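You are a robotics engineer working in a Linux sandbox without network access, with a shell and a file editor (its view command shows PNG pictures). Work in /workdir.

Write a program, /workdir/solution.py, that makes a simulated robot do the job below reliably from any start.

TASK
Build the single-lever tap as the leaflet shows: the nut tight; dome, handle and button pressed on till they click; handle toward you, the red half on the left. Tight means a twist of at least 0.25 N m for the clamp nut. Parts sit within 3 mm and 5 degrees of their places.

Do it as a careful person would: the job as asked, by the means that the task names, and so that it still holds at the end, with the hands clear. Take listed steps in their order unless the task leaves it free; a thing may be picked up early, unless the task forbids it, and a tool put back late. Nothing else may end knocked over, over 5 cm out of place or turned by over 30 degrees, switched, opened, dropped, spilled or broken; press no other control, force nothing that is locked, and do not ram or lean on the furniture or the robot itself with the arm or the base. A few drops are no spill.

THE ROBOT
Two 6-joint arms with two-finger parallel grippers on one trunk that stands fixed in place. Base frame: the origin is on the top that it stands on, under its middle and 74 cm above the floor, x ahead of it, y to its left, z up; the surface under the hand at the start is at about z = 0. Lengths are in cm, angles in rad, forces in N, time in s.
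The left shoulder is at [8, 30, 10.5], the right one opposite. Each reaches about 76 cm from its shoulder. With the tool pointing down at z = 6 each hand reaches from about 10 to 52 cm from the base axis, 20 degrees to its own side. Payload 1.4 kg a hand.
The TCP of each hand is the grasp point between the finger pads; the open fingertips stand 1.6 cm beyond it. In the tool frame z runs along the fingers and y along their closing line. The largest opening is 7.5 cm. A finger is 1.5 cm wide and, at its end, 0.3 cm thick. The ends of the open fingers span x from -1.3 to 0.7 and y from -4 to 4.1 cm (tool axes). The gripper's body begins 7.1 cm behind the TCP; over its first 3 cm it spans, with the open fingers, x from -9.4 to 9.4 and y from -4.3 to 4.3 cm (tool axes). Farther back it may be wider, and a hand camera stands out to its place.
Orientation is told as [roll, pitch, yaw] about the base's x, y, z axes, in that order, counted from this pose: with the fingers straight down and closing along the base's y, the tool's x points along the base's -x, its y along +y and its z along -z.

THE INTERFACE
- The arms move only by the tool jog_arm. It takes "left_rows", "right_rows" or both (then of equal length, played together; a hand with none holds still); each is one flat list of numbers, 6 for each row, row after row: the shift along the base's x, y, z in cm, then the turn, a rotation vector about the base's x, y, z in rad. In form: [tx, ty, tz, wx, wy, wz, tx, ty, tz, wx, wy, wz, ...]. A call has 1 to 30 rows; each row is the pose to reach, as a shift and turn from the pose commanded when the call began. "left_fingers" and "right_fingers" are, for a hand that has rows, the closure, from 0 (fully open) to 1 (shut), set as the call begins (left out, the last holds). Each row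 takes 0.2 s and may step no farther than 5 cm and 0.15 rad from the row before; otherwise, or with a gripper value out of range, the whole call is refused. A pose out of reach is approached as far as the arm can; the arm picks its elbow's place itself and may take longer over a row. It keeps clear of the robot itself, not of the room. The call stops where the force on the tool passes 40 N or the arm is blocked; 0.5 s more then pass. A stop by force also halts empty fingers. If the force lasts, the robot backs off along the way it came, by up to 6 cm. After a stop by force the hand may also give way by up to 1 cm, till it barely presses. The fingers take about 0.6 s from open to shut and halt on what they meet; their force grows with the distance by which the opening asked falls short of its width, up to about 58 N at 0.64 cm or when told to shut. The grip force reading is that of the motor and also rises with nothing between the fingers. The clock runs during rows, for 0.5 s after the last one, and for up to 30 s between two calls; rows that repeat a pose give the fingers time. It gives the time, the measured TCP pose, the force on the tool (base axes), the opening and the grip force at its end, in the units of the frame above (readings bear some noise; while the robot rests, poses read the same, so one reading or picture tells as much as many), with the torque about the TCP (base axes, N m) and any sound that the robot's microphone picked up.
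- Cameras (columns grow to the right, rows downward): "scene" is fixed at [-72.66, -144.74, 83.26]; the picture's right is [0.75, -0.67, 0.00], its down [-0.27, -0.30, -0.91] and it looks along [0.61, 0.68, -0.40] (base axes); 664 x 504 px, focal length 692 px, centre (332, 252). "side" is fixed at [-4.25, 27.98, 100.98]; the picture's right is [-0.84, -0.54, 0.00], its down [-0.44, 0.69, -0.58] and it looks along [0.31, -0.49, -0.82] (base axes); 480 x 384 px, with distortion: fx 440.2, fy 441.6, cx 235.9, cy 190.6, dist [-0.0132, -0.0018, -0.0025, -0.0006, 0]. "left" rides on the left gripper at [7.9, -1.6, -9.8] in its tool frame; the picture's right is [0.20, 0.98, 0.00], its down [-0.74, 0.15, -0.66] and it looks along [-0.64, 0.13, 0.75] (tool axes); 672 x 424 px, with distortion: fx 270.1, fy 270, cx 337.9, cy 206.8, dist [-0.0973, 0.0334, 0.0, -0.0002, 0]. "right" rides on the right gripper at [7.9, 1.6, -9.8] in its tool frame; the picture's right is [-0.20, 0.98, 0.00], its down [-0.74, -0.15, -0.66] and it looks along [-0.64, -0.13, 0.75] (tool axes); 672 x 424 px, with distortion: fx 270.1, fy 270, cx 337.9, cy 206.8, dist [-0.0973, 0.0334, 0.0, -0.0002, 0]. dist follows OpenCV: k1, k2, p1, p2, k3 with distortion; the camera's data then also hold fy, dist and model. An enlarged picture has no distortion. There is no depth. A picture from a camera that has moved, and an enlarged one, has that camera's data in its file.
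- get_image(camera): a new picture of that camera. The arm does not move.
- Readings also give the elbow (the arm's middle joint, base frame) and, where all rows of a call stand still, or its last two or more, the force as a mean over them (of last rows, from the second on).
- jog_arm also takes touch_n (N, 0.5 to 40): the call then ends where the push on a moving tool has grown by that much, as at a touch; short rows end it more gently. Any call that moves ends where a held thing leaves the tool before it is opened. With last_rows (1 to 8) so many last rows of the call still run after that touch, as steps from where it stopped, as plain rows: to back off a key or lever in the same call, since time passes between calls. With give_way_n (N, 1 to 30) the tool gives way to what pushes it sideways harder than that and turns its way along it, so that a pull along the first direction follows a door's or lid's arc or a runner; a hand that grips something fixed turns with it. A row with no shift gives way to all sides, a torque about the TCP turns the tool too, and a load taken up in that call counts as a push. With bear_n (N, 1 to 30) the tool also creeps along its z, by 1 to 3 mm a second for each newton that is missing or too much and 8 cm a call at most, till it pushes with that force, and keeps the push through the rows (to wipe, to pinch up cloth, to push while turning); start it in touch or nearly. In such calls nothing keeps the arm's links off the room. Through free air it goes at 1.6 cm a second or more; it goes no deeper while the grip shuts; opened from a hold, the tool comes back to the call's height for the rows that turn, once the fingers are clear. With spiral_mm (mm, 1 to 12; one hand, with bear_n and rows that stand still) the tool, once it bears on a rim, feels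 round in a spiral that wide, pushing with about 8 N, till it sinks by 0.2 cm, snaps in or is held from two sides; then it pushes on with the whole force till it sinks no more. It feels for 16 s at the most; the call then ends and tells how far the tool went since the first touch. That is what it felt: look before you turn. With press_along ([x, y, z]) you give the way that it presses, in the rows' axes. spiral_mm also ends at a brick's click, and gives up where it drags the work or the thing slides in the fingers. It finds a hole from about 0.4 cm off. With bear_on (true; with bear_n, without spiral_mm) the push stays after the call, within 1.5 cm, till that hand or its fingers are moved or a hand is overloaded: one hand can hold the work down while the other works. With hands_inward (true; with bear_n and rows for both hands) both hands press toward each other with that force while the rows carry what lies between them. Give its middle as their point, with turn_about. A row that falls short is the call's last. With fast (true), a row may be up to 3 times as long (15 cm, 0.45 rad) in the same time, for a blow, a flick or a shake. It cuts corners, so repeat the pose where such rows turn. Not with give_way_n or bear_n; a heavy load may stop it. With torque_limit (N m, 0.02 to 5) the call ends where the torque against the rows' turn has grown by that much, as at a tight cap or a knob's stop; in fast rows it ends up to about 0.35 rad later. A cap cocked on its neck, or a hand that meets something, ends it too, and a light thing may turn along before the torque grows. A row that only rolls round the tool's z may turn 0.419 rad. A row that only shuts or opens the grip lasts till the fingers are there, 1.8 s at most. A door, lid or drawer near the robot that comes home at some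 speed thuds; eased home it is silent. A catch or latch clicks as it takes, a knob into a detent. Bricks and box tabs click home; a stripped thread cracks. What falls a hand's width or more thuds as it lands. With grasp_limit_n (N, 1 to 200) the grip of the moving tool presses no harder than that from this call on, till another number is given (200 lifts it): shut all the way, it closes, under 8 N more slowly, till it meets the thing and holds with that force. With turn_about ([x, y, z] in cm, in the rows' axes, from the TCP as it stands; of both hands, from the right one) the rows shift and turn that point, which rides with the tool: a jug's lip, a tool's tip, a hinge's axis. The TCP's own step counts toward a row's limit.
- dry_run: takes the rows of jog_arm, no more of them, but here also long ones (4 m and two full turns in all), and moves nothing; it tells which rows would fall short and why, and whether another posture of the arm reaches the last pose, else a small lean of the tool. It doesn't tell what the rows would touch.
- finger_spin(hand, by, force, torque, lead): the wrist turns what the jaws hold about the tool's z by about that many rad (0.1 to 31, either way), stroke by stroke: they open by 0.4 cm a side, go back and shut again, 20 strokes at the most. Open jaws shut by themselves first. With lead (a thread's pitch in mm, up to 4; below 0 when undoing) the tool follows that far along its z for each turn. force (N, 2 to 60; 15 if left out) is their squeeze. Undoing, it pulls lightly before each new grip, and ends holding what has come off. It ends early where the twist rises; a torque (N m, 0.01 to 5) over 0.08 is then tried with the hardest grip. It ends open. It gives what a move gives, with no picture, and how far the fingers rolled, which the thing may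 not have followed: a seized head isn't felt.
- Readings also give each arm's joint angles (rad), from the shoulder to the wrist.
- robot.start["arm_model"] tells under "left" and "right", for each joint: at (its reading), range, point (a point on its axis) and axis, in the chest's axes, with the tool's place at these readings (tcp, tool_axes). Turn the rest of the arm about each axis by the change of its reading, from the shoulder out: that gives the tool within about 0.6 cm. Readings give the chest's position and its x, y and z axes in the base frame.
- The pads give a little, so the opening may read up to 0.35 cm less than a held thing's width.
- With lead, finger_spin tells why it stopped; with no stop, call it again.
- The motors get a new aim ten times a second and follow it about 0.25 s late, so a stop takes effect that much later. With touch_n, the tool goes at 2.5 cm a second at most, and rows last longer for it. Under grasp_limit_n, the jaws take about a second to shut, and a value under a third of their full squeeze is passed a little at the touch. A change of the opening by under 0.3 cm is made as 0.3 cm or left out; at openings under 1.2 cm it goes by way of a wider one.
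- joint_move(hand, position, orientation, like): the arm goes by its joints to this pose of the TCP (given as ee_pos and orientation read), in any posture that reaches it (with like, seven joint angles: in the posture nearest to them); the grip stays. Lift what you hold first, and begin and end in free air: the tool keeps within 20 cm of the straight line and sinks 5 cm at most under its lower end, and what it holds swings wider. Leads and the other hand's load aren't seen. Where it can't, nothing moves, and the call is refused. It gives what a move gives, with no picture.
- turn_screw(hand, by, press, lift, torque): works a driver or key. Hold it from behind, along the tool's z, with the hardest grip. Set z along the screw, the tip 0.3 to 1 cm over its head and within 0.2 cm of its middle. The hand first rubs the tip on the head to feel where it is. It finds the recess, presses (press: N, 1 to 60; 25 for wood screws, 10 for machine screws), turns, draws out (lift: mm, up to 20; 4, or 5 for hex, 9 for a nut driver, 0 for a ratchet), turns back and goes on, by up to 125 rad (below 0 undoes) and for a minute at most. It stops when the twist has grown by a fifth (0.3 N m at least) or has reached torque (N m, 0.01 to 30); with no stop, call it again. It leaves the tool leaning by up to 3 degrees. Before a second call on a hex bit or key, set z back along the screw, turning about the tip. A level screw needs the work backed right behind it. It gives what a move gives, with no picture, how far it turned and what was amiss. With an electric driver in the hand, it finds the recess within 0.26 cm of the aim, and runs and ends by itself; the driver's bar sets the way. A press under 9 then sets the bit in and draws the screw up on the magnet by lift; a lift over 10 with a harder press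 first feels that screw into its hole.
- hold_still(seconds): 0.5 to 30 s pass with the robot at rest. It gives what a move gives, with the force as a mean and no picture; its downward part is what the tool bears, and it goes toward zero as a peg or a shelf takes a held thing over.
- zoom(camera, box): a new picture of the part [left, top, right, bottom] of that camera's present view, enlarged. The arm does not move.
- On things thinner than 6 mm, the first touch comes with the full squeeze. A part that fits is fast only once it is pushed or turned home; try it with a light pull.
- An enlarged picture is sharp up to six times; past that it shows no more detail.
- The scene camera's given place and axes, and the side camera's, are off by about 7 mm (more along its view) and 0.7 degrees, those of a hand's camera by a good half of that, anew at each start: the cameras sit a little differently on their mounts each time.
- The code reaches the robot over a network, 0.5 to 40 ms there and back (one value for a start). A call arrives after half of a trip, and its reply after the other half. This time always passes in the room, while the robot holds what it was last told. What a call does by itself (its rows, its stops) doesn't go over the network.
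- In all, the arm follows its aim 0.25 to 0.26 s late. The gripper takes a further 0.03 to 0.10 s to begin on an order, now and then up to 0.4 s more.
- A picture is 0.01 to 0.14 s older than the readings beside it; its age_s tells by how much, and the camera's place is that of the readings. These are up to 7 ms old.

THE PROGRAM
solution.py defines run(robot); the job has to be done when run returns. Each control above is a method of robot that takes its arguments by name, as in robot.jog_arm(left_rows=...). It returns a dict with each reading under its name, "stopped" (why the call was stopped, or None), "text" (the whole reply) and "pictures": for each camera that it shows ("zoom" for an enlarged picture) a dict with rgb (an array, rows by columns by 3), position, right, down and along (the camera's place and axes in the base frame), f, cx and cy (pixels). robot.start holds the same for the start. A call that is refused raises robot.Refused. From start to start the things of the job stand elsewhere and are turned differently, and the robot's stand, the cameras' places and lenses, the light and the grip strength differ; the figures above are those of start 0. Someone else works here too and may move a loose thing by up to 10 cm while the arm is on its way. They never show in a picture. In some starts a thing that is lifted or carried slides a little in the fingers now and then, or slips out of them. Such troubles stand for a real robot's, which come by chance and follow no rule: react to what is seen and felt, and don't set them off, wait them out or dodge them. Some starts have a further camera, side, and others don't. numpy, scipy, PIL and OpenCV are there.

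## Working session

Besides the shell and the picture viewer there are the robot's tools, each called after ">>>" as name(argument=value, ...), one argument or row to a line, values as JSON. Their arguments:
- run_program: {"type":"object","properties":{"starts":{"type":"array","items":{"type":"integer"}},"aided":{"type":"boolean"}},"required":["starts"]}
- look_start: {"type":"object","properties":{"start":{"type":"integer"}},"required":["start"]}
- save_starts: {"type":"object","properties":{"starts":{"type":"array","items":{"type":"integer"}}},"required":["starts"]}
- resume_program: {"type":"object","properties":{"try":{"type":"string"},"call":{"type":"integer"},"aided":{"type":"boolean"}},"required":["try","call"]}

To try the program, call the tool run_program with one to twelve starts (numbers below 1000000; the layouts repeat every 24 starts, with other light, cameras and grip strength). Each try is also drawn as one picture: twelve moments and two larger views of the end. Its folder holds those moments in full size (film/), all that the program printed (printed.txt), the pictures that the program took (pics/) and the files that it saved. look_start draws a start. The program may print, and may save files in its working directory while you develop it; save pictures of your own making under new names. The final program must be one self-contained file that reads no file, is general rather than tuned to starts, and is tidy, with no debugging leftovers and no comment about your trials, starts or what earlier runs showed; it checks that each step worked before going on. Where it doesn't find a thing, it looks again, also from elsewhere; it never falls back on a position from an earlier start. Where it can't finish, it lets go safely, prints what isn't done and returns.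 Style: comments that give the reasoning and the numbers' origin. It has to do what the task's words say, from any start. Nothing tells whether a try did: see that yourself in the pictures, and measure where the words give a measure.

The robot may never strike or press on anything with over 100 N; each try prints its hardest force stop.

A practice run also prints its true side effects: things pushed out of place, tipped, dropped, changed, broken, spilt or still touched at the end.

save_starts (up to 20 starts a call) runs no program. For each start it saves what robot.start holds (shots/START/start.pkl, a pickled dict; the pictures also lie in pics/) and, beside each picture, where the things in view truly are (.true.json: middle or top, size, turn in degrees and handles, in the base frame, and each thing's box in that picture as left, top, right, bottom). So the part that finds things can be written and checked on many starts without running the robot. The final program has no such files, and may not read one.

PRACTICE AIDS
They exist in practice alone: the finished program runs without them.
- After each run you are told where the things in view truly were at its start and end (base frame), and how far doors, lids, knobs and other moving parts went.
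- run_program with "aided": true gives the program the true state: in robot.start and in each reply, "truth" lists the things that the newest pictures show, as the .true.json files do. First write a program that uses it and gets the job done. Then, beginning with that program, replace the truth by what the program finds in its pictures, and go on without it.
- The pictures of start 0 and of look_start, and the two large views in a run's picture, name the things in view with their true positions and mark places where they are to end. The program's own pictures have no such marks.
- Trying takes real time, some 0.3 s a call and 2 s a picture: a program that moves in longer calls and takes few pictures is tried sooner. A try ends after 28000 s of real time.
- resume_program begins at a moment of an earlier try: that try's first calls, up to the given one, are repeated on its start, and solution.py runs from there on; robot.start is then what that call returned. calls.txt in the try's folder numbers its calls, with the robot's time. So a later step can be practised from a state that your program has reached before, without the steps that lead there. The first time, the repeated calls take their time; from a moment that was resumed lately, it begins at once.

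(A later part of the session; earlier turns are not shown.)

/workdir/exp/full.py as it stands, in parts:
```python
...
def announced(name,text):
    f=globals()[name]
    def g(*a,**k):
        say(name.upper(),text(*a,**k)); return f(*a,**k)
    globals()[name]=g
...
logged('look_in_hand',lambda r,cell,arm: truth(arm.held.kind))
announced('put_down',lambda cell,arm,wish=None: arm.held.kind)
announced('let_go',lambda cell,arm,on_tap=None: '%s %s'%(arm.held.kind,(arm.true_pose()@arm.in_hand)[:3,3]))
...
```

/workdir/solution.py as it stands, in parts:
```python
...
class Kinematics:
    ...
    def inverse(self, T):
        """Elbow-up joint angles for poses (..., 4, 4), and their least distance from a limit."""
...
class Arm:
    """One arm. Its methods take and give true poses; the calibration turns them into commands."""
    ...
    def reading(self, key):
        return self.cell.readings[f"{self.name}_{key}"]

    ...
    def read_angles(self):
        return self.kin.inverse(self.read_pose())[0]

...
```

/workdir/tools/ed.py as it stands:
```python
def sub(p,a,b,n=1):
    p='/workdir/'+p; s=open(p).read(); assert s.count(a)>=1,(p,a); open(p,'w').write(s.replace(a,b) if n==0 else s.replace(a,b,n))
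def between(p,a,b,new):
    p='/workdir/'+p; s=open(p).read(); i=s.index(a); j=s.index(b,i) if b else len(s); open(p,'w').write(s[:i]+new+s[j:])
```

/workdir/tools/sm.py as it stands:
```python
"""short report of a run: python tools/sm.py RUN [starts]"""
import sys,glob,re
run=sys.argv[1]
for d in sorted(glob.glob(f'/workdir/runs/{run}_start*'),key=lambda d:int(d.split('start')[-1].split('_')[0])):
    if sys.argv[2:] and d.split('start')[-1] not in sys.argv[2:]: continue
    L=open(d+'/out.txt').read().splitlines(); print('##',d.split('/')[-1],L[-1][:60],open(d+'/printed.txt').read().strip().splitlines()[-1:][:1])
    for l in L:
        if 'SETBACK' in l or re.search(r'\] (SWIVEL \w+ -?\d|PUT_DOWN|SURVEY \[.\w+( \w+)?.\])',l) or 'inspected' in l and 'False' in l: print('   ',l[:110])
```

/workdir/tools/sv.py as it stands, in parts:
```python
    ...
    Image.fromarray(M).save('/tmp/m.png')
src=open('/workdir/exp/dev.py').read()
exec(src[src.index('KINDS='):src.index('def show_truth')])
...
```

```bash
cd /workdir && cat src/g_cell.py src/k_handle.py
```

```text
# ------------------------------------------------------------- the workplace
CLAMPED = spread(0.005, 0.0005)


class Thing:
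    """Something on the table. T is its pose when last seen, `quality` how well that is borne out, and
    `blur` by how many cm it may be off. `refuted` lists where a close look didn't find it, and
    `failures` the plans to take it that came to nothing."""
    # Right fits in enlarged pictures score about 0.7 to 0.95, wrong ones up to 0.6.
    SURE = 0.68

    def __init__(self, kind):
        self.kind, self.T, self.quality, self.blur = kind, None, 0.0, math.inf
        self.refuted, self.failures = [], []

    @property
    def sure(self):
        return self.quality >= self.SURE


class Cell:
    """The robot and what it knows of its surroundings."""

    def __init__(self, robot):
        self.robot, self.readings = robot, robot.start
        self.calibration = Calibration()
        self.arms = [Arm(self, name) for name in ("left", "right")]
        self.things = [Thing(kind) for kind in [*SOLIDS, "glide ring"] if kind != "tap"]
        self.leaflet = next(thing for thing in self.things if thing.kind == "leaflet")
        self.tap_found = False
        self.walls, self.clicks, self.chance = [], 0, np.random.default_rng(0)
        self.steps = [Step(*row) for row in STEPS]
        self.stack = {}  # the parts that are on the tap, with their poses in its axes

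    def call(self, name, **arguments):
        try:
            reply = getattr(self.robot, name)(**arguments)
        except self.robot.Refused as refusal:
            raise Setback(f"{name} was refused: {refusal}") from None
        if "left_ee_pos" in reply:
            self.readings = reply
        heard = [line for line in reply["text"].splitlines() if line.startswith("heard")]
        self.clicks += any("snap" in line or "click" in line for line in heard)
        return reply

    @property
    def tap(self):
        return self.calibration.tap_pose()

    def other(self, arm):
        return self.arms[arm is self.arms[0]]

    def step_for(self, kind):
        return next(step for step in self.steps if step.kind == kind)

    def pose_of(self, thing):
        return self.tap @ self.stack[thing] if thing in self.stack else thing.T

    def loose(self, but=None):
        taken = [but, *(arm.held for arm in self.arms), *self.stack]
        return [thing for thing in self.things if thing.T is not None and thing not in taken]

    def standing(self, but=None):
        """(kind, pose) of all that stands on the table."""
        fitted = [(thing.kind, self.tap @ T) for thing, T in self.stack.items() if thing is not but]
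        return [("tap", self.tap)] * self.tap_found + fitted + [(thing.kind, thing.T) for thing in self.loose(but)]

    def space(self, arm=None, but=None, other_at=None):
        """What an arm must keep clear of, the other arm included: where it is, or at the angles `other_at`."""
        solids = [s for kind, T in self.standing(but) for s in solids_at(kind, T)] + self.walls
        # Each arm stands on a plate.
        solids += [cuboid((-4.5, -10.5, 0), (4.5, 10.5, 2.2), flat_pose(*a.kin.base)) for a in self.arms]
        rods = list(MAST)
        if arm:
            other = self.other(arm)
            q = other.read_angles() if other_at is None else other_at
            rods += arm_rods(other.kin, q)
            solids.append(cuboid((-10.5, -7.5, -10), (2.5, 7.5, 2.6), other.true_pose(q)))
        return Space(solids + [capsule(a, b, r + 1.5) for a, b, r in rods])

    def tap_shapes(self, but=None):
        """The tap as far as it is built: one shape for all that is round its axis or fixed, and the
        (shape, pose) of tube, stem and lever, which may swivel and so tell nothing of its place."""
        parts = [(pieces_of(thing.kind, 48), T) for thing, T in self.stack.items() if thing is not but]
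        return (Shape(*pieces_of("tap", 48), *(moved(pieces[0], T) for pieces, T in parts)),
                [(Shape(*pieces[1:]), self.tap @ T) for pieces, T in parts if pieces[1:]])

    # ---- measuring with a hand's camera
    def doubt(self, arm, T, freedom, on_tap=False):
        """Covariance of where a thing at T may seem to be: the arm's errors and its own freedom."""
        J = self.calibration.sensitivity(arm, T, on_tap)
        return J @ self.calibration.P @ J.T + freedom

    def learn(self, arm, view, fit, freedom, on_tap=False):
        """Corrects the calibration by the fit of a standing thing; gives its pose in the new frame."""
        in_camera, tap = inv(view.T) @ fit.T, self.tap
        J = self.calibration.sensitivity(arm, fit.prior, on_tap)
        self.calibration.update(J, J @ self.calibration.P @ J.T + freedom, gap(fit.T, fit.prior), fit.covariance)
        # Loose things were placed by pictures that held the tap too, so they keep their places beside it.
        for thing in self.loose():
            thing.T = self.tap @ inv(tap) @ thing.T
        view.T = arm.true_pose() @ arm.mount
        return view.T @ in_camera

    def measure_tap(self, arm, view, but=None):
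        shape, others = self.tap_shapes(but)
        others += [(shape_of(arm.held.kind), arm.true_pose() @ arm.in_hand)] if arm.held else []
        others += [(shape_of(but.kind), self.tap @ self.stack[but])] if but else []
        fit = search(view, shape, [self.tap], self.doubt(arm, self.tap, CLAMPED, True), others)
        if fit.score > 0.5 and fit.count >= 40 and fit.surprise < 40:
            self.learn(arm, view, fit, CLAMPED, True)

    def measure_held(self, arm, view):
        """Fits the held part. Between the pads it can shift, turn about their closing line, and roll
        about its axis or its tube. If it doesn't fit well where it was, it is looked for five times as far."""
        tool, kind = arm.true_pose(), arm.held.kind
        T = tool @ arm.in_hand
        to_world = np.kron(np.eye(2), tool[:3, :3])
        to_world[:3, 3:] = np.cross(tool[:3, :3].T, T[:3, 3] - apply(tool, (0, 0, 1))).T
        by_tube = kind == "spout" and arm.held_width < 3
        roll = to_world[:, 3:] @ arm.in_hand[:3, :3] @ (TUBE_AXES[:, 0] if by_tube else UP)

        def fit_within(scale, pivots, rolls):
            in_tool = np.diag(np.array([0.15 * scale, 0.03, 0.15 * scale, 0.01, 0.035 * scale, 0.015]) ** 2)
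            covariance = (to_world @ in_tool @ to_world.T + spread(0.02, 0.003)
                          + np.outer(roll, roll) * (0.03 + max(rolls)) ** 2)
            poses = [nudged(T, to_world[:, 4] * a + roll * b) for a in pivots for b in rolls]
            return search(view, shape_of(kind), poses, covariance, keep=2 + scale // 2)
        fit = fit_within(1, [0], [0])
        if fit.score < 0.75:
            # Only a tube or a lever shows a roll well enough to be followed far.
            rolls = np.arange(-2, 3) * 0.08 if len(SOLIDS[kind]) > 1 and kind != "cartridge" else [0]
            fit = max(fit, fit_within(5, np.arange(-4, 5) * 0.09, rolls), key=lambda f: f.score + 0.05 * (f is fit))
        if fit.score > 0.5 and fit.count >= 40:
            arm.in_hand = inv(tool) @ fit.T


# ------------------------------------------------------------ ways for an arm
def room(arm, q, balls, space):
    """The least gap between the arm at joint angles (..., 6) and anything else."""
    T, points = arm.kin.chain(q)
    hand = carried(T, balls)
    every = np.concatenate([hand, link_balls(points)], -2)
    # The table's height is known better than the place of any thing, hence the 0.25 cm.
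    table = (every[..., 2] - every[..., 3]).min(-1) + 0.25
    return np.minimum(np.minimum(space.clearance(every), table), own_clearance(arm.kin, points, hand))


def arm_balls(arm):
    balls = hand_balls(arm.opening)
    return balls if arm.held is None else np.concatenate([balls, part_balls(arm.held.kind, arm.in_hand)])


def tucked(arm, heading):
    """Joint angles with the hand drawn in high over the arm's foot; the heading counts toward the other arm."""
    q = arm.kin.inverse(tool_pose((arm.kin.base[0] + 17, arm.kin.base[1], 21.5), 0, 0.35))[0]
    return np.r_[heading, q[1:]]


def path_through(arm, corners, pace):
    """Joint angles along a broken line, `pace` cm apart as measured at the tool and the wrist."""
    fine = np.concatenate([np.linspace(a, b, 12, endpoint=False) for a, b in zip(corners, corners[1:])]
                          + [[corners[-1]]])
    T, points = arm.kin.chain(fine)
    steps = np.maximum.reduce([np.linalg.norm(np.diff(T[:, :3, 3], axis=0), axis=1),
                               np.linalg.norm(np.diff(points[:, 3], axis=0), axis=1),
                               25 * np.abs(np.diff(fine, axis=0)).max(1)])
    way = np.r_[0, np.cumsum(steps + 1e-9)]
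    at = way[-1] * eased(math.ceil(way[-1] / pace) + 3)
    return np.stack([np.interp(at, way, fine[:, j]) for j in range(6)], 1), way[-1]


def find_way(arm, goal):
    """Corners of a way in joint space to the angles `goal`: straight, or over raised and drawn-in postures."""
    start, space, balls = arm.read_angles(), arm.cell.space(arm), arm_balls(arm)
    ends = room(arm, np.array([start, goal]), balls, space)

    def via(q, rise, draw):
        q = q - rise * np.eye(6)[1]
        return np.clip(q + draw * (np.r_[tucked(arm, q[0])[:5], q[5]] - q), *(arm.kin.limits + (0.06, -0.06)).T)

    def cost(corners):
        path, length = path_through(arm, corners, 2.0)
        gaps = room(arm, path, balls, space)
        if gaps.min() < min(0.6, ends.min() - 0.05):
            return math.inf
        # The soft arm trails and cuts corners by up to 2 cm, so narrower places count against a way.
        return length + 6 * (np.maximum(3.0 - gaps, 0) ** 2).sum()

    ways = [[start, goal]] + [[start, via(start, rise, draw), via(goal, rise, draw), goal]
                              for rise in (0.1, 0.22, 0.4, 0.65) for draw in (0, 0.5, 1)]
    ways += [[start, via(start, rise, 0), via(start, rise, 1), via(goal, rise, 1), via(goal, rise, 0), goal]
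             for rise in (0.15, 0.4)]
    costs = [cost(way) for way in ways]
    chance = arm.cell.chance
    while min(costs) == math.inf and len(ways) < 400:
        middle = [via(q + chance.normal(0, 0.25, 6), *chance.uniform(0, (0.7, 1))) for q in (start, goal)]
        ways.append([start, *middle, goal])
        costs.append(cost(ways[-1]))
    if min(costs) == math.inf:
        raise Setback("no free way for the arm")
    return ways[int(np.argmin(costs))]


def travel(arm, goal, opening=None):
    """Moves through free air to a true tool pose, or to joint angles."""
    goal = arm.angles(goal) if np.ndim(goal) == 2 else goal
    for _ in range(3):
        corners = [arm.aim, *find_way(arm, goal)[1:]]
        # 3.2 cm a row is 16 cm a second.
        if arm.run(path_through(arm, corners, 3.2)[0], opening) or np.abs(arm.read_angles() - goal).max() < 0.1:
            return
    raise Setback("the arm doesn't get to its place")


def parked(arm):
    """Joint angles with an arm drawn in and turned away from the middle, as far as there is room."""
    candidates = np.array([tucked(arm, a) for a in (-1.1, -0.8, -0.5, -0.2, -1.4, 0, 0.3, 0.6)])
    return candidates[np.minimum(room(arm, candidates, hand_balls(FULL_OPENING), arm.cell.space()), 4).argmax()]


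def park(arm):
    goal = parked(arm)
    if np.abs(goal - arm.read_angles()).max() > 0.1:
        travel(arm, goal)
# ---------------------------------------------------------- taking and leaving
# A part on the tap has about 1 mm of play round the axis; its height and its turn are in question.
ON_TAP = spread((0.06, 0.06, 0.4), 0.025, 0.15)
# The fingers let go this much wider than the part.
LETTING_GO = 1.4


def middle_of(cell, thing):
    return apply(cell.pose_of(thing), shape_of(thing.kind).middle)


def go_to_view(cell, arm, thing, near, whim):
    """Moves to a posture close to the angles `near` from which the camera sees a thing well, if there is one.

    A loose thing is seen steeply and with all that lies round it, with the fingers 10 cm over the
    table. A part on the tap is seen closer and more from the side, which shows its height.
    """
    closest, slant = (20, 0.9) if thing in cell.stack else (26, 0.55)
    point = middle_of(cell, thing)
    bearing = math.atan2(*(point[:2] - arm.kin.base)[::-1])
    poses = []
    for turn, lean in itertools.product(np.arange(-6, 7) * 0.3, (-0.15, 0.1, 0.35, 0.6)):
        T = tool_pose(point, bearing + turn, lean)
        poses += [shifted(T, point - apply(T @ arm.mount, (closest + farther) * unit((0, row, 1))))
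                  for row in (-0.45, -0.2) for farther in (0, 4, 9, 15)]
    q, margin = arm.kin.inverse(np.array(poses))
    cameras = np.array(poses) @ arm.mount
    rays = cameras[:, :3, 3] - point
    sight_lines = point + unit(rays)[:, None] * np.array([4, 6, 8, 11, 14, 18])[:, None]
    # All of the thing should be in the picture's upper half, which is free of the fingers.
    C = carried(np.linalg.inv(cameras), part_balls(thing.kind, cell.pose_of(thing)))
    cut_off = ((np.abs(C[..., 1] / C[..., 2] + 0.3) > 0.38) | (np.abs(C[..., 0] / C[..., 2]) > 1.1)).mean(1)
    cost = (0.6 * np.linalg.norm(q - near, axis=1) + 0.1 * np.linalg.norm(rays, axis=1) + 6 * cut_off
            + 1.5 * np.abs(np.arccos(unit(rays)[:, 2]) - slant) + whim * cell.chance.random(len(q))
            + 2 * ramp(cell.space(but=thing).distance(sight_lines).min(1), 1.5, -0.5))
    gaps = room(arm, q, hand_balls(FULL_OPENING), cell.space(arm))
    cost = np.where((margin > 0.05) & (gaps > 2), cost + 0.5 * np.maximum(4 - gaps, 0), np.inf)
    if cost.min() < np.inf:
        travel(arm, q[cost.argmin()], FULL_OPENING)
    return cost.min() < np.inf


def inspect(cell, arm, thing, guesses=()):
    """Measures how a part sits on the tap, also trying `guesses` in the tap's axes; tells whether it shows."""
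    shape = shape_of(thing.kind)
    view = arm.look(middle_of(cell, thing), max(shape.radius + 1.5, 6 if guesses else 4.5))
    cell.measure_tap(arm, view, but=thing)
    tap, others = cell.tap_shapes(but=thing)
    poses = [cell.tap @ T for T in (cell.stack[thing], *guesses)]
    fit = search(view, shape, poses, cell.doubt(arm, poses[0], ON_TAP, True), [(tap, cell.tap), *others], keep=4)
    if fit.score < 0.5 or fit.count < 40:
        return False
    T = cell.learn(arm, view, fit, ON_TAP, True)
    cell.stack[thing] = inv(cell.tap) @ T
    return True


def grounded(cell, spout):
    """The spout's pose with its hub on what lies under it: the peg's board or the table."""
    under = apply(spout.T, (0, 0, 2.4)) * (1, 1, 0) + 0.6 * UP
    ground = 1.2 * (cell.space(but=spout).distance(under) < 0)
    lowest = apply(spout.T, Shape(pieces_of("spout", 24)[0]).vertices)[:, 2].min()
    return shifted(spout.T, (ground - lowest) * UP)


def locate(cell, arm, thing, whole):
    """Finds a part's exact pose from where the hand is; gives by how many cm it was off.

    Only a picture that holds the `whole` spout tells its tilt where it lies on something.
    """
    before, kind = middle_of(cell, thing), thing.kind
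    if thing in cell.stack:
        if not inspect(cell, arm, thing):
            raise Setback(f"the {kind} doesn't show on the tap")
    else:
        T, shift = levelled(kind, thing.T), max(thing.blur / 2, 0.8)
        freedom = spread((shift, shift, 0.03), 0.004, 0.15)
        if kind == "spout" and cell.space(but=thing).clearance(part_balls(kind, T)) < 0.5:
            T, freedom = grounded(cell, thing), spread((shift, shift, 0.15), 0.08 if whole else 0.02, 0.1)
        fit = examine(cell, arm, kind, T, [(shape_of(k, 24), A) for k, A in cell.standing(thing)], freedom)
        # Chrome that mirrors the table shows under half of its edges; a fit to nothing scores up to 0.3.
        if fit.score < (0.4 if fit.surprise < 12 else 0.55) or fit.count < 60:
            thing.quality = 0.0
            thing.refuted.append(thing.T[:3, 3])
            raise Setback(f"the {kind} isn't where it was")
        # A fit that is far from its guess tells of a moved part, not of the arm's errors.
        thing.T = cell.learn(arm, fit.view, fit, freedom) if fit.surprise < 30 else fit.T
        thing.quality, thing.blur = max(thing.quality, fit.score), blur(cell, arm, thing.T)
    return norm(middle_of(cell, thing) - before)


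def look_over(cell, arm, thing, near, whim):
    """Looks at a part and its neighbours from a safe height; tells whether it lay where it was thought to."""
    park(cell.other(arm))
    if go_to_view(cell, arm, thing, near, whim):
        before = middle_of(cell, thing)
        scan(cell, arm)
        if norm(middle_of(cell, thing) - before) > 4:
            return False
        locate(cell, arm, thing, whole=True)
    return True


def grip(cell, plan):
    """Takes a last look from over the part and shuts the fingers on it; False if it has moved."""
    arm, thing = plan.arm, plan.thing
    park(cell.other(arm))
    travel(arm, shifted(cell.pose_of(thing) @ plan.grasp, HOVER * UP), plan.opening)
    for _ in range(3):
        arm.steady(shifted(cell.pose_of(thing) @ plan.grasp, HOVER * UP))
        arm.take_up_load()
        off = locate(cell, arm, thing, whole=False)
        if off > 1.5:
            return False
        if off < 0.4:
            break
    T = cell.pose_of(thing) @ plan.grasp
    arm.settle(shifted(T, 3 * UP), 0.15)
    for attempt in range(3):
        off = arm.steady(T)
        # Friction holds a stretched arm up by 0.4 cm at the most, and a fingertip may brush the table.
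        if off[2] > (0.5 if attempt else 0.9):
            arm.line(shifted(T, HOVER * UP))
            raise Setback(f"the fingers met something on their way to the {thing.kind}")
        if norm(off[:3]) < 0.15:
            break
        arm.take_up_load()
    arm.set_opening(0)
    # The pads give by up to 0.35 cm.
    if not plan.width - 0.5 < arm.opening < plan.width + 0.15:
        arm.set_opening(plan.opening)
        arm.line(shifted(T, HOVER * UP))
        raise Setback(f"the fingers didn't shut on the {thing.kind}")
    arm.held, arm.held_width, thing.quality = thing, arm.opening, 1.0
    arm.in_hand = inv(arm.true_pose()) @ cell.pose_of(thing)
    # The fingers draw the part to their middle.
    arm.in_hand[1, 3] -= apply(arm.in_hand, plan.grasp[:3, 3])[1]
    cell.stack.pop(thing, None)
    return True


def take(cell, planner, whim):
    """Grips a part as `planner` tells, planning anew after each look; gives the plan that it followed."""
    looked = set()
    for _ in range(7):
        plan = planner()
        arm, thing = plan.arm, plan.thing
        # A plan counts as failed till it has got through.
        thing.failures.append(plan)
        if (arm, thing) not in looked:
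            near = arm.angles(cell.pose_of(thing) @ plan.grasp) if plan.cost < math.inf else arm.read_angles()
            if look_over(cell, arm, thing, near, whim):
                looked.add((arm, thing))
        elif plan.cost == math.inf:
            raise Setback(f"no hand can get at the {thing.kind}")
        elif grip(cell, plan):
            thing.failures.clear()
            return plan
        thing.failures.pop()
    raise Setback(f"the {thing.kind} doesn't stay in its place")


def look_in_hand(cell, arm):
    shape = shape_of(arm.held.kind)
    cell.measure_held(arm, arm.look(apply(arm.true_pose() @ arm.in_hand, shape.middle), shape.radius + 1.5))


def lift(cell, arm):
    spout = arm.held.kind == "spout"
    arm.set_load(SPOUT_WEIGHT * spout)
    # The spout has to come off its peg.
    arm.steady(shifted(arm.true_pose(), (HOVER + 1.5 * spout) * UP))
    arm.take_up_load()
    look_in_hand(cell, arm)


def let_go(cell, arm, on_tap=None):
    """Opens the hand and draws it up. The part is left on the table, or at the pose `on_tap`."""
    arm.set_load(0.0)
    thing, tool = arm.held, arm.true_pose()
    arm.set_opening(arm.held_width + LETTING_GO + 0.15)
    arm.held, rise = None, HOVER
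    if on_tap is None:
        thing.T, thing.blur = at_rest(thing.kind, tool @ arm.in_hand), 2.0
    else:
        cell.stack[thing] = on_tap
        if norm(tool[:2, 3] - cell.tap[:2, 3]) < 4:
            rise = max(stack_top(cell) + 1.5 + TIP - tool[2, 3], 3)
    if abs(tool[2, 1]) > 0.2:
        # One finger is partly under the part, so the hand first draws back along the fingers.
        tool = tool @ pose(p=(0, 0, -2))
        arm.line(tool)
    arm.line(shifted(tool, rise * UP))


def choose_place(cell, arm, wish):
    """A pose for the held part on a free spot of the table: the one wished for, if the hand can get there."""
    thing, vertices = arm.held, shape_of(arm.held.kind, 24).vertices
    hanging = [tool @ arm.in_hand for tool in (arm.true_pose(), tool_pose(UP, 0, 0.4))]
    # A part that has turned in the fingers may fit none of its rests; then it is set down as it hangs.
    for rests in (SET_DOWN[thing.kind], [shifted(T, -apply(T, vertices)[:, 2].min() * UP) for T in hanging]):
        # Fingertips that reach below the part keep it a little over the table.
        drops = np.array([0, 0.4, 0.8])
        poses = raised(np.concatenate([np.reshape(wish, (-1, 4, 4)), placements(cell, thing, rests)]), drops)
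        cost = pose_cost(arm, poses @ inv(arm.in_hand), (0, HOVER), hand_balls(arm.held_width + 1),
                         planning_space(cell, arm, thing))
        cost += 5 * drops[:, None] + 0.5 * cell.chance.random(cost.shape)
        cost[:, :len(wish)] -= 6
        if np.isfinite(cost).any():
            return poses[np.unravel_index(cost.argmin(), cost.shape)]
    raise Setback(f"no place to put the {thing.kind} down")


def put_down(cell, arm, *wish):
    T = choose_place(cell, arm, wish)
    travel(arm, shifted(T @ inv(arm.in_hand), HOVER * UP))
    look_in_hand(cell, arm)
    arm.settle(shifted(T @ inv(arm.in_hand), 2.5 * UP), 0.2)
    # The table is where the hand stays behind its command.
    for height in np.arange(0.8, -1.8, -0.5):
        if arm.steady(shifted(T @ inv(arm.in_hand), height * UP))[2] > 0.3:
            break
    let_go(cell, arm)
```

```bash
cd /workdir && cat src/l_fit.py src/m_steps.py src/z_run.py
```

```text
# ------------------------------------------------------------ work on the tap
class Fitting:
    """Leads a held part along the tap's axis. Heights are those of its underside over the table."""

    def __init__(self, cell, step, plan):
        self.cell, self.step, self.arm, self.target = cell, step, plan.arm, plan.target
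        self.clicks = cell.clicks

    def goal(self, z, turn=0.0):
        return self.cell.tap @ flat_pose(0, 0, z - self.target[2, 3], turn) @ self.target

    def tool_at(self, z, turn=0.0):
        return self.goal(z, turn) @ inv(self.arm.in_hand)

    @property
    def place(self):
        return self.arm.true_pose() @ self.arm.in_hand

    @property
    def height(self):
        return self.place[2, 3]

    def cost_at(self, tool, opening):
        return pose_cost(self.arm, tool, (0,), hand_balls(opening), self.cell.space(self.arm))

    def see(self, below=0.5, radius=4.5):
        """One picture shows both the part and the tap, so the arm's errors drop out between them."""
        view = self.arm.look(self.cell.tap[:3, 3] + (self.height - below) * UP, radius)
        self.cell.measure_held(self.arm, view)
        self.cell.measure_tap(self.arm, view)

    def play(self, heights, forces=0.0, turns=0.0, tremor=0.8):
        """Plays rows of heights, downward forces and turns; gives the height at which the part ends."""
        commands = [self.arm.angles(self.tool_at(z, turn), force)
                    for z, force, turn in np.broadcast(heights, forces, turns)]
        self.arm.tremble(commands + commands[-1:] * 2, tremor, 4)
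        return self.height

    def align(self, z, tolerance):
        """Brings the part onto the axis at a height. The fits have 0.8 to 1 mm of play."""
        for _ in range(5):
            off = gap(self.place, self.goal(z))
            if norm(off[:2]) < tolerance and abs(off[2]) < 0.2 and norm(off[3:5]) < 0.012 and abs(off[5]) < 0.02:
                return
            self.arm.steady(self.tool_at(z))
            self.arm.take_up_load()
            self.see()

    def approach(self):
        """Carries the part over the tap, as high as the arm can, till the camera has shown where it is."""
        top, entry = stack_top(self.cell), self.step.part.entry
        for above in (4, 3, 2.2, 1.5):
            if self.arm.kin.inverse(self.tool_at(top + above))[1] > 0.06:
                break
        travel(self.arm, self.tool_at(top + above))
        # The board's edges in the wider picture tell how the tap is turned.
        self.see(below=top / 2, radius=10)
        self.arm.steady(self.tool_at(top + 1.5))
        self.arm.take_up_load()
        self.see()
        way = np.array([self.tool_at(z) for z in (max(self.step.seat, LOWEST), entry)])
        if not np.isfinite(self.cost_at(way, self.arm.held_width + 0.8)).all():
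            raise Setback(f"the {self.step.kind} has slid too far in the fingers")
        if top > entry + 0.1:
            self.align(top + 0.5, 0.15)

    def slide_on(self, edge):
        """Feels the part over an edge with 4 N and leads it down; where it hangs, it is aligned anew."""
        halt = self.step.halt
        for _ in range(5):
            self.align(edge + 0.4, 0.07)
            z = self.play(np.r_[np.linspace(self.height, edge - 0.1, 5), [edge - 0.1] * 6],
                          np.r_[[0] * 5, 1, 2, 3, 4, 4, 4])
            while halt + 0.1 < z < edge - 0.35:
                # A stretch of 1.5 cm can't press harder than about 10 N.
                edge, z = z, self.play(np.linspace(z, max(z - 1.5, halt), 5))
            if z < halt + 0.25:
                return
            self.see()
            edge = self.height
        raise Setback(f"the {self.step.kind} doesn't slide on")

    def press(self):
        """Pushes harder till the click is heard. Without one, a pull of 5 N tells whether the part holds."""
        step = self.step
        # The arm stops by itself at 40 N.
        for force in np.linspace(0.6 * step.part.click, min(1.3 * step.part.click + 10, 36), 5):
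            self.play([step.halt] * 3, force, tremor=0.5)
            if self.cell.clicks > self.clicks:
                break
        pressed = self.play(step.seat, np.linspace(force, 0, 4), tremor=0.5)
        step.secured = self.cell.clicks > self.clicks
        if not step.secured:
            step.secured = self.play(step.seat, [-2, -5, -5, -5], tremor=0.5) < pressed + 0.45
            self.play(step.seat, [0, 3, 3, 0], tremor=0.5)

    def stroke(self, z, turn, end, twists):
        """Turns the nut clockwise till `end` or till it is tight; gives where it ended, and whether tight.

        The joints' friction shows in the twist, so only what it has beyond its usual value counts.
        Tight is then 0.45 N m, well over the 0.25 asked for, or a lasting 0.3 where the pads slip.
        """
        beyond = [0.0] * 3
        while turn > end:
            # Near the end the twist grows by 2.3 N m a radian.
            start, turn = turn, max(turn - (0.24 if beyond[-1] < 0.18 else 0.07), end)
            self.play(z, 4.0, [(start + turn) / 2, turn], tremor=0)
            twists.append(self.arm.reading("wrist_torque")[2])
            beyond.append(twists[-1] - np.clip(np.median(twists), 0, 0.3))
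            if min(beyond[-2:]) > 0.45 or np.median(beyond[-4:]) > 0.3:
                return turn, True
            if norm(gap(self.place, self.goal(z))[:2]) > 0.6:
                # Slipping pads walk off the nut sideways, so they need a new grip.
                return turn, sorted(beyond[-6:])[-2] > 0.3
        return turn, False

    def tighten(self):
        """Screws the nut down stroke by stroke. It is tight when two grips in a row find it so."""
        step, arm = self.step, self.arm
        z, wide = (step.seat + step.halt) / 2, step.part.width + LETTING_GO
        turns = np.arange(-11, 12) * 0.2
        barred = turns[self.cost_at(np.array([self.tool_at(z, turn) for turn in turns]), wide) > 2]
        end, start = barred[barred < -0.5].max(initial=-2.2) + 0.2, barred[barred > 0.5].min(initial=2.2) - 0.2
        turn, twists, was_tight, turned = 0.0, [], False, 0.0
        # The thread takes three turns, and its start may be up to one turn away.
        while turned < 6 * 2 * math.pi:
            before = turn
            turn, tight = self.stroke(z, turn, end, twists)
            self.play(z, 0.0, [turn], tremor=0)
            if tight and was_tight:
                step.secured = True
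                return
            was_tight, turned = tight, turned + before - turn
            arm.set_opening(wide)
            back = min(start, max(end + 1.2, 0.4)) if tight else start
            self.play(z, 0.0, np.linspace(turn, back, int(abs(back - turn) / 0.12) + 3), tremor=0.6)
            turn = back
            arm.set_opening(0)
            if abs(arm.opening - arm.held_width) > 0.4:
                raise Setback("the fingers didn't shut on the nut")
        raise Setback("the nut doesn't get tight")

    def finish(self):
        """Brings home a part that has slid on, and lets go of it."""
        step = self.step
        if step.kind == "nut":
            self.tighten()
        elif step.part.click:
            self.press()
        elif step.halt <= step.seat:
            self.play(step.halt, [2, 4, 6, 6, 6, 3, 0])
        let_go(self.cell, self.arm, step.home(yaw_of(self.target)))

    def swivel(self):
        turn = wrap(yaw_of(inv(self.goal(self.height)) @ self.place))
        self.play(self.height, 0.0, np.r_[np.linspace(turn, 0, int(abs(turn) / 0.05) + 2), [0] * 4])
        let_go(self.cell, self.arm, self.target)
# ------------------------------------------------------------------ the steps
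def recover(cell):
    """Empties the hands after a setback, and notes where the part has got to."""
    for arm in cell.arms:
        if arm.held is None:
            continue
        thing, T = arm.held, arm.true_pose() @ arm.in_hand
        on_tap, lost = inv(cell.tap) @ T, arm.opening < arm.held_width - 0.8
        # No loose part lies within the tap's board.
        over_tap = norm(on_tap[:2, 3]) < 5
        if lost:
            arm.load = 0.0
            arm.take_up_load()
        if over_tap and on_tap[2, 3] < PARTS[thing.kind].entry - 0.3:
            arm.line(arm.true_pose())
            let_go(cell, arm, flat_pose(0, 0, on_tap[2, 3], yaw_of(on_tap)))
        elif lost:
            arm.held, thing.quality, thing.blur = None, 0.0, 5.0
            thing.T = flat_pose(T[0, 3], T[1, 3], 0, yaw_of(T)) @ SET_DOWN[thing.kind][0]
            if over_tap:
                cell.stack[thing] = flat_pose(0, 0, PARTS[thing.kind].entry, yaw_of(on_tap))
            arm.line(shifted(arm.true_pose(), 2 * UP))
        else:
            if over_tap:
                arm.line(shifted(arm.true_pose(), max(stack_top(cell) + 1.5 - T[2, 3], 0) * UP))
            look_in_hand(cell, arm)
            put_down(cell, arm)


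def look_at_tap(cell, step, guesses):
    """Measures a part on the tap with the hand that is nearer, from up to three places."""
    arm = min(cell.arms, key=lambda a: norm(a.true_pose()[:2, 3] - cell.tap[:2, 3]) + norm(a.kin.base - cell.tap[:2, 3]))
    for attempt in range(3):
        if (go_to_view(cell, arm, step.thing, arm.read_angles(), 2.0 * attempt + 0.5 * step.setbacks)
                and inspect(cell, arm, step.thing, guesses)):
            return True
    return False


def sits_home(cell, step):
    """Looks whether a part is down and level. The task allows 3 mm and 5 degrees."""
    thing = step.thing
    yaw = yaw_of(cell.stack[thing])
    guesses = [shifted(step.home(yaw), rise * UP) for rise in np.arange(0, step.part.entry - step.seat + 0.5, 0.7)]
    if not look_at_tap(cell, step, guesses) and not thing.sure:
        # It fell over the tap, but not onto it.
        del cell.stack[thing]
        return False
    T = cell.stack[thing]
    if T[2, 3] > step.seat + 0.27 or tilt_of(inv(step.home(yaw_of(T))) @ T) > 0.08:
        return False
    cell.stack[thing], thing.quality = step.home(yaw_of(T)), 1.0
    return True


def swivel(cell, step, yaw):
    plan = take(cell, lambda: plan_on_tap(cell, step, step.home(yaw), swivel=True), 0.5 * step.setbacks)
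    Fitting(cell, step, plan).swivel()


def straighten(cell, step):
    """Looks whether the spout or the handle points to the front, within half of what the task allows,
    and swivels it there if not."""
    yaw = yaw_of(cell.stack[step.thing])
    if not look_at_tap(cell, step, [step.home(yaw + turn) for turn in np.arange(-20, 21) * 0.03]):
        raise Setback(f"the {step.kind} doesn't show on the tap")
    yaw = yaw_of(cell.stack[step.thing])
    cell.stack[step.thing] = step.home(yaw)
    if abs(yaw) > 0.044:
        swivel(cell, step, 0.0)
    return abs(yaw) <= 0.044


def best_plan(cell, step):
    """The cheapest way onto the tap for any part of the step's kind; looks for one if none is known."""
    things = [thing for thing in cell.things if thing.kind == step.kind and thing not in cell.stack]
    if all(thing.quality < 0.5 for thing in things):
        survey(cell, [min(things, key=lambda thing: thing.T is None)], 12)
    plans = [plan_fitting(cell, thing, step) for thing in things if thing.quality >= 0.5]
    if not plans:
        raise Setback(f"the {step.kind} isn't to be found")
    return min(plans, key=lambda plan: plan.cost)


def make_room(cell, step):
    """Swivels the spout aside where it makes a part hard to get at."""
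    spout, plan = cell.step_for("spout"), best_plan(cell, step)
    if spout.thing not in cell.stack or plan.cost < 4.5:
        return
    now, gains = cell.stack[spout.thing], {}
    for yaw in (0.0, -0.45, 0.45, -0.9, 0.9):
        if plan_on_tap(cell, spout, spout.home(yaw), swivel=True).cost < math.inf:
            cell.stack[spout.thing] = spout.home(yaw)
            gains[yaw] = min(plan.cost, 50) - plan_fitting(cell, plan.thing, step).cost - abs(yaw)
            cell.stack[spout.thing] = now
    if max(gains.values(), default=0) > 1.5:
        swivel(cell, spout, max(gains, key=gains.get))


def advance(cell, step):
    """Brings a step one move nearer to its end; tells whether it is done."""
    # The button turns with the handle, so it goes on in line with that.
    yaw = yaw_of(cell.stack[cell.step_for("handle").thing]) if step.kind == "button" else 0.0
    if step.thing in cell.stack:
        if sits_home(cell, step) and step.secured:
            return True
        if step.thing in cell.stack:
            target = step.home(yaw if step.part.keyed else yaw_of(cell.stack[step.thing]))
            fitting = Fitting(cell, step, take(cell, lambda: plan_on_tap(cell, step, target, swivel=False),
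                                               0.5 * step.setbacks))
            if fitting.height > step.halt + 0.25:
                fitting.slide_on(fitting.height)
            fitting.finish()
        return False
    make_room(cell, step)
    plan = take(cell, lambda: best_plan(cell, step), 0.5 * step.setbacks)
    step.thing = plan.thing
    lift(cell, plan.arm)
    if plan.final:
        plan.target = flat_pose(0, 0, 0, yaw) @ plan.target
        fitting = Fitting(cell, step, plan)
        fitting.approach()
        fitting.slide_on(step.part.entry)
        fitting.finish()
    else:
        put_down(cell, plan.arm, plan.target)
    return False


def persist(cell, step, action):
    """Repeats an action till it reports success, and mends what goes wrong on the way."""
    step.setbacks = 0
    for _ in range(14):
        try:
            recover(cell)
            if action(cell, step):
                return True
        except Setback as setback:
            print(f"{step.kind}: {setback}")
            step.setbacks += 1
            if step.setbacks == 8:
                break
    return False
def build(cell):
    """Does the job; gives what isn't done."""
    wake_up(cell)
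    survey(cell, cell.things, 12)
    if not cell.tap_found or not cell.leaflet.sure:
        return ["the tap's body or the leaflet, which tells its front, wasn't found; nothing is built"]
    spout, handle = cell.step_for("spout"), cell.step_for("handle")
    for number, step in enumerate(cell.steps):
        if step is handle:
            # Later the lever is in the way of a hand that swivels the spout.
            persist(cell, spout, straighten)
        if not persist(cell, step, advance):
            return [f"the {later.kind} isn't fitted" for later in cell.steps[number:]]
        if step is handle:
            persist(cell, handle, straighten)
    return [f"the {step.kind} doesn't point to the front" for step in (spout, handle)
            if not persist(cell, step, straighten)]


def withdraw(cell):
    """Puts down whatever is still held, and takes both hands away from the work."""
    for _ in range(3):
        try:
            recover(cell)
            for arm in cell.arms:
                park(arm)
            return
        except Setback as setback:
            print(f"withdrawing: {setback}")


def run(robot):
    cell = Cell(robot)
    try:
        undone = build(cell)
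    except Setback as setback:
        undone = [f"the work couldn't begin: {setback}"]
    withdraw(cell)
    print("Not done: " + "; ".join(undone) + "." if undone else "The tap is built.")
```

```bash
cd /workdir && python - <<'E'
import sys; sys.path.insert(0,'tools')
from ed import *
sub('exp/dev.py',"announced('put_down',lambda cell,arm,wish=None: arm.held.kind)" if "announced('put_down',lambda cell,arm,wish=None: arm.held.kind)" in open('exp/dev.py').read() else "zzz","x") if False else None
s=open('exp/full.py').read()
s=s.replace("announced('put_down',lambda cell,arm,wish=None: arm.held.kind)","announced('put_down',lambda cell,arm,*wish: arm.held.kind)")
s+='''
_steady=Arm.steady
def _weigh(self,T,speed=4.0):
    r=_steady(self,T,speed)
    if self.held is not None:
        with open('weigh.txt','a') as f: print(json.dumps(dict(n=_S['n'],kind=self.held.kind,arm=self.name,load=self.load,aim=self.aim.tolist(),read=self.read_angles().tolist(),sent=self.kin.inverse(self.sent)[0].tolist(),in_hand=self.in_hand.tolist(),F=self.reading('ft_force'),M=self.reading('wrist_torque'))),file=f)
    return r
Arm.steady=_weigh
'''
open('exp/full.py','w').write(s)
E
grep -n "put_down" exp/*.py | head; python tools/build.py exp/dev.py exp/full.py; python -c "import ast;ast.parse(open('solution.py').read())"; cat tools/build.py
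```

```text
exp/full.py:22:announced('put_down',lambda cell,arm,*wish: arm.held.kind)
import sys,glob
parts=sorted(glob.glob('/workdir/src/*.py'))+sys.argv[1:]
open('/workdir/solution.py','w').write('\n\n'.join(open(p).read().rstrip('\n')+'\n' for p in parts))
```

>>> run_program(
  starts=[0],
  aided=true,
)

```text
start 0: the program ran to its end; ended at 641 s after 356 calls; force stops 1, the hardest at 40 N; side effects: none; picture: runs/027_start0/film.png
truly, at the start (base frame, cm): base ring middle [28.4, -24.1, 0.6], turned -95.0 degrees; glide ring middle [18.0, 5.1, 1.8], turned -12.0 degrees; tap spout middle [48.3, 15.0, 2.0], turned 94.0 degrees; glide ring middle [16.1, -3.7, 1.8], turned -12.0 degrees; tap cartridge middle [57.5, -49.3, 3.0], turned 61.0 degrees; clamp nut middle [22.6, -35.9, 1.3], turned -31.0 degrees; dome cover middle [25.8, -64.2, 1.8], turned 6.0 degrees; tap handle middle [27.0, -46.1, 1.7], turned 131.0 degrees; red and blue button middle [41.3, -34.2, 0.5], turned -99.0 degrees; single-lever tap leaflet middle [60.0, -20.2, 13.3], turned -88.0 degrees; peg board middle [41.2, 4.9, 2.9], turned -96.0 degrees; ribbed board middle [17.0, 0.7, 0.8], turned -102.0 degrees
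truly, at the end (base frame, cm): base ring middle [37.0, -25.5, 2.3], turned -83.0 degrees; glide ring middle [37.0, -25.5, 8.4], turned -89.0 degrees; tap spout middle [29.4, -25.6, 7.7], turned -89.0 degrees; glide ring middle [37.1, -25.5, 3.1], turned -75.0 degrees; tap cartridge middle [57.2, -50.7, 1.8], turned 103.0 degrees; clamp nut middle [22.6, -35.9, 1.3], turned -31.0 degrees; dome cover middle [25.8, -64.2, 1.8], turned 6.0 degrees; tap handle middle [27.0, -46.1, 1.7], turned 131.0 degrees; red and blue button middle [41.3, -34.2, 0.5], turned -99.0 degrees
spout: stopped in row 6 (left hand): the held thing left the tool; the commanded pose is now the measured one
cartridge: the hand doesn't get to its place
cartridge: stopped in row 3 (right hand): the force on the tool passed its limit at 40 N (the readings are from after the stop); the commanded pose is now the measured one
cartridge: the cartridge isn't where it was
cartridge: the cartridge isn't to be found
cartridge: the cartridge isn't to be found
cartridge: the cartridge isn't to be found
cartridge: the cartridge isn't to be found
cartridge: the cartridge isn't to be found
Not done: the cartridge isn't fitted; the nut isn't fitted; the dome isn't fitted; the handle isn't fitted; the button isn't fitted.
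```

```bash
cd /workdir && python tools/sm.py 027; n=$(grep -n "===== advance spout" runs/027_start0/out.txt | head -1 | cut -d: -f1); sed -n "$n,+75p" runs/027_start0/out.txt | cut -c1-200
```

```text
## 027_start0 [356 641s] END ["Not done: the cartridge isn't fitted; the nut isn't fitted; the dome isn't fitted; the handle isn't fitted; the button isn't fitted."]
    [104 172s] SETBACK stopped in row 6 (left hand): the held thing left the tool; the commanded pose is now the m
    [105 173s] SURVEY ['spout']
    [122 210s] PUT_DOWN spout
    [148 274s] PUT_DOWN spout
    [230 445s] SETBACK the hand doesn't get to its place
    [231 452s] SETBACK stopped in row 3 (right hand): the force on the tool passed its limit at 40 N (the readings
    [234 461s] SETBACK the cartridge isn't where it was
    [234 461s] SURVEY ['cartridge']
    [258 499s] SETBACK the cartridge isn't to be found
    [258 499s] SURVEY ['cartridge']
    [282 531s] SETBACK the cartridge isn't to be found
    [282 531s] SURVEY ['cartridge']
    [306 565s] SETBACK the cartridge isn't to be found
    [306 565s] SURVEY ['cartridge']
    [330 598s] SETBACK the cartridge isn't to be found
    [330 598s] SURVEY ['cartridge']
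    [354 631s] SETBACK the cartridge isn't to be found
[88 132s] ===== advance spout
[88 132s] plan spout left cost 6.3 VIA lean 1.58 open 3.9 at [44.25 22.83] target [32.4  -2.38  0.94 -2.09]
[88 132s] plan spout left cost 6.3 VIA lean 1.58 open 3.9 at [44.25 22.83] target [32.4  -2.38  0.94 -2.09]
[90 146s] view spout left [44.84 23.39 11.95] lean 0.33
[91 146s] SCAN left [ 0.13  0.42  1.29  1.27  1.27 -1.07] missing [] o55
[92 146s]    fit spout score 0.52 n 255 surprise 6 [-1.49 -0.12  0.52  4.75 -3.67 -3.44] LOCATE o56
[92 146s] located spout off 0.80 [42.8  22.66  2.99]
[92 146s]    TRUE tap spout [48.3, 15.0, 2.0] yaw 94.0 tilt 90 [-1.7, 5.6]
[92 146s] plan spout left cost 5.6 VIA lean 1.42 open 3.9 at [42.8  22.66] target [28.   -1.2   0.94 -1.57]
[92 146s] GRIP spout left cost 5.6 VIA lean 1.42 open 3.9 at [42.8  22.66] target [28.   -1.2   0.94 -1.57]
[94 152s]   steady [ 0.03  0.08 -0.13  0.09  0.17 -0.02]
[95 152s]    fit spout score 0.81 n 212 surprise 21 [ 0.52 -0.27 -1.24 -0.77  1.81 -2.22] LOCATE o57
[95 152s] located spout off 0.76 [43.05 22.48  2.39]
[95 152s]    TRUE tap spout [48.3, 15.0, 2.0] yaw 94.0 tilt 90 [-1.7, 5.6]
[96 155s]   steady [ 0.05 -0.06  0.15 -0.11 -0.16 -0.14]
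[97 155s]    fit spout score 0.77 n 222 surprise 4 [-0.04  0.03 -0.37  0.63  0.62 -0.09] LOCATE o58
[97 155s] located spout off 0.09 [43.01 22.53  2.54]
[97 155s]    TRUE tap spout [48.3, 15.0, 2.0] yaw 94.0 tilt 90 [-1.7, 5.6]
[98 159s]   steady [-0.15 -0.04 -0.07 -0.1   0.4   0.29]
[99 161s]   steady [-0.1   0.18 -0.17 -0.09  0.06 -0.11]
[100 164s]   steady [ 0.11 -0.17  0.1   0.2  -0.46 -0.04]
[101 167s]   steady [ 0.04  0.    0.12 -0.33  0.04  0.33]
[102 168s] gripped True 2.02 58.1 [ 0.15  0.88  1.02  1.25  0.91 -0.75] [-0.07 -0.09  0.03 -0.36  0.1  -0.7 ]
[104 172s]   TEXT jog_arm stopped in row 6 (left hand): the held thing left the tool; the commanded pose is now the measured one
[104 172s] SETBACK stopped in row 6 (left hand): the held thing left the tool; the commanded pose is now the measured one
[105 173s] SURVEY ['spout']
[107 177s]    offers spout ['0.73/0.77 off 1']
[108 177s]    fit spout score 0.86 n 255 surprise 2 [-0.83  0.05  0.6  -0.31  2.22  1.53] col 0.84 share 1.00 EX q 0.93 range 40 off 0.5 yaw 11 o59
[108 177s] SCAN left [ 0.   -0.44  1.79  1.47  1.57 -0.  ] missing [] o60
[108 177s] plan spout left cost 7.6 VIA lean 1.82 open 3.9 at [43.14 21.46] target [27.94  6.9   2.75 -1.99]
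[108 177s] plan spout left cost 7.9 VIA lean 1.82 open 3.9 at [43.14 21.46] target [27.94  6.9   2.75 -1.99]
[109 184s] view spout left [43.17 15.57 15.72] lean 0.31
[110 184s] SCAN left [0.39 0.39 1.2  1.23 1.67 0.32] missing [] o61
[111 184s]    fit spout score 0.74 n 240 surprise 2 [-0.39 -0.14 -0.28  0.53  1.53 -0.57] LOCATE o62
[111 184s] located spout off 0.51 [42.64 21.29  3.34]
[111 184s]    TRUE tap spout [48.1, 14.3, 2.2] yaw 165.0 tilt 101 [-2.0, 6.3]
[111 184s] plan spout left cost 8.0 VIA lean 1.82 open 3.9 at [42.64 21.29] target [27.94  6.9   2.75 -1.99]
[111 184s] GRIP spout left cost 8.0 VIA lean 1.82 open 3.9 at [42.64 21.29] target [27.94  6.9   2.75 -1.99]
[113 192s]   steady [-0.18 -0.01 -0.26 -0.04  0.37  0.22]
[114 192s]    fit spout score 0.76 n 213 surprise 3 [-0.01  0.37 -0.32  0.12 -0.56  0.83] LOCATE o63
[114 192s] located spout off 0.30 [42.63 21.63  3.38]
[114 192s]    TRUE tap spout [48.1, 14.3, 2.2] yaw 165.0 tilt 101 [-2.0, 6.3]
[115 195s]   steady [-0.01  0.03  0.12  0.22 -0.02 -0.19]
[116 198s]   steady [ 0.03  0.02  0.2   0.14 -0.15 -0.16]
[117 200s]   steady [-0.02  0.04 -0.18  0.01  0.24 -0.07]
[118 203s]   steady [ 0.01 -0.09  0.24 -0.09 -0.31  0.13]
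[119 204s] gripped True 2.02 58.0 [ 0.25  0.52  1.52  0.82  1.2  -0.71] [ 0.05 -0.26  0.02  0.43 -0.19 -0.21]
[121 210s]   steady [ 0.48 -0.14  0.6  -0.57 -1.59 -0.  ]
[122 210s]    fit spout score 0.78 n 289 surprise 3 [-0.1  -0.02 -0.19 -2.36  1.1   1.19]  o64
[122 210s]    TRUE tap spout [48.9, 14.0, 9.6] yaw 177.0 tilt 101 [5.8, 13.4]
[122 210s] PUT_DOWN spout
[124 213s]    fit spout score 0.66 n 285 surprise 4 [-0.02  0.01  0.02  0.04  3.39  0.38]  o65
[124 213s]    fit spout score 0.68 n 289 surprise 0 [ 0.02  0.01 -0.01 -0.29 -0.78  0.03]  o66
[124 213s]    TRUE tap spout [28.3, -1.9, 7.2] yaw 101.0 tilt 94 [3.5, 11.0]
[125 217s]   steady [-0.11 -0.33 -0.04  0.02 -0.29  0.27]
[126 219s]   steady [-0.07 -0.06 -0.1  -0.04  0.11 -0.31]
[127 222s]   steady [ 0.05 -0.04  0.09 -0.22  0.14 -0.07]
[128 225s]   steady [-0.03 -0.04  0.04 -0.04  0.19 -0.24]
[129 228s]   steady [ 0.15 -0.14  0.08 -0.39 -0.08 -0.22]
[130 230s]   steady [ 0.27 -0.46  0.55 -1.04 -0.69 -0.15]
[130 230s] LET_GO spout [28.24  6.43  2.48]
[132 233s]   TEXT jog_arm left hand out of reach, approached as far as the arm can: row 1 (row 1: the arm can't take that pose from this posture; short by 0.0 cm and 0.052 rad)
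[133 234s] plan spout right cost 4.5 VIA lean 0.86 open 3.9 at [28.25  6.33] target [ 49.62 -60.4    0.94   2.62]
[133 234s] plan spout right cost 4.9 VIA lean 0.86 open 3.9 at [28.25  6.33] target [ 49.62 -60.4    0.94   2.62]
[136 251s] view spout right [22.73 -5.67 14.69] lean 0.12
[137 251s] SCAN right [0.94 0.15 1.57 1.32 1.6  0.35] missing [] o67
[138 251s]    fit spout score 0.79 n 169 surprise 1 [ 0.94  0.26 -0.02 -0.02  0.   -0.4 ] LOCATE o68
[138 251s] located spout off 0.89 [29.14  6.63  2.75]
[138 251s]    TRUE tap spout [28.9, -2.2, 2.0] yaw 60.0 tilt 90 [-1.7, 5.6]
[138 251s] plan spout right cost 4.6 VIA lean 0.86 open 3.9 at [29.14  6.63] target [ 49.62 -60.4    0.94   2.62]
[138 251s] GRIP spout right cost 4.6 VIA lean 0.86 open 3.9 at [29.14  6.63] target [ 49.62 -60.4    0.94   2.62]
[140 258s]   steady [ 0.19 -0.08 -0.4   0.07  0.36  0.04]
[141 258s]    fit spout score 0.74 n 205 surprise 1 [-0.19  0.23 -0.1  -0.01  0.04  2.4 ] LOCATE o69
[141 258s] located spout off 0.23 [28.99  6.85  2.74]
[141 258s]    TRUE tap spout [28.9, -2.2, 2.0] yaw 60.0 tilt 90 [-1.7, 5.6]
[142 262s]   steady [-0.03  0.03  0.11  0.1   0.06 -0.12]
```

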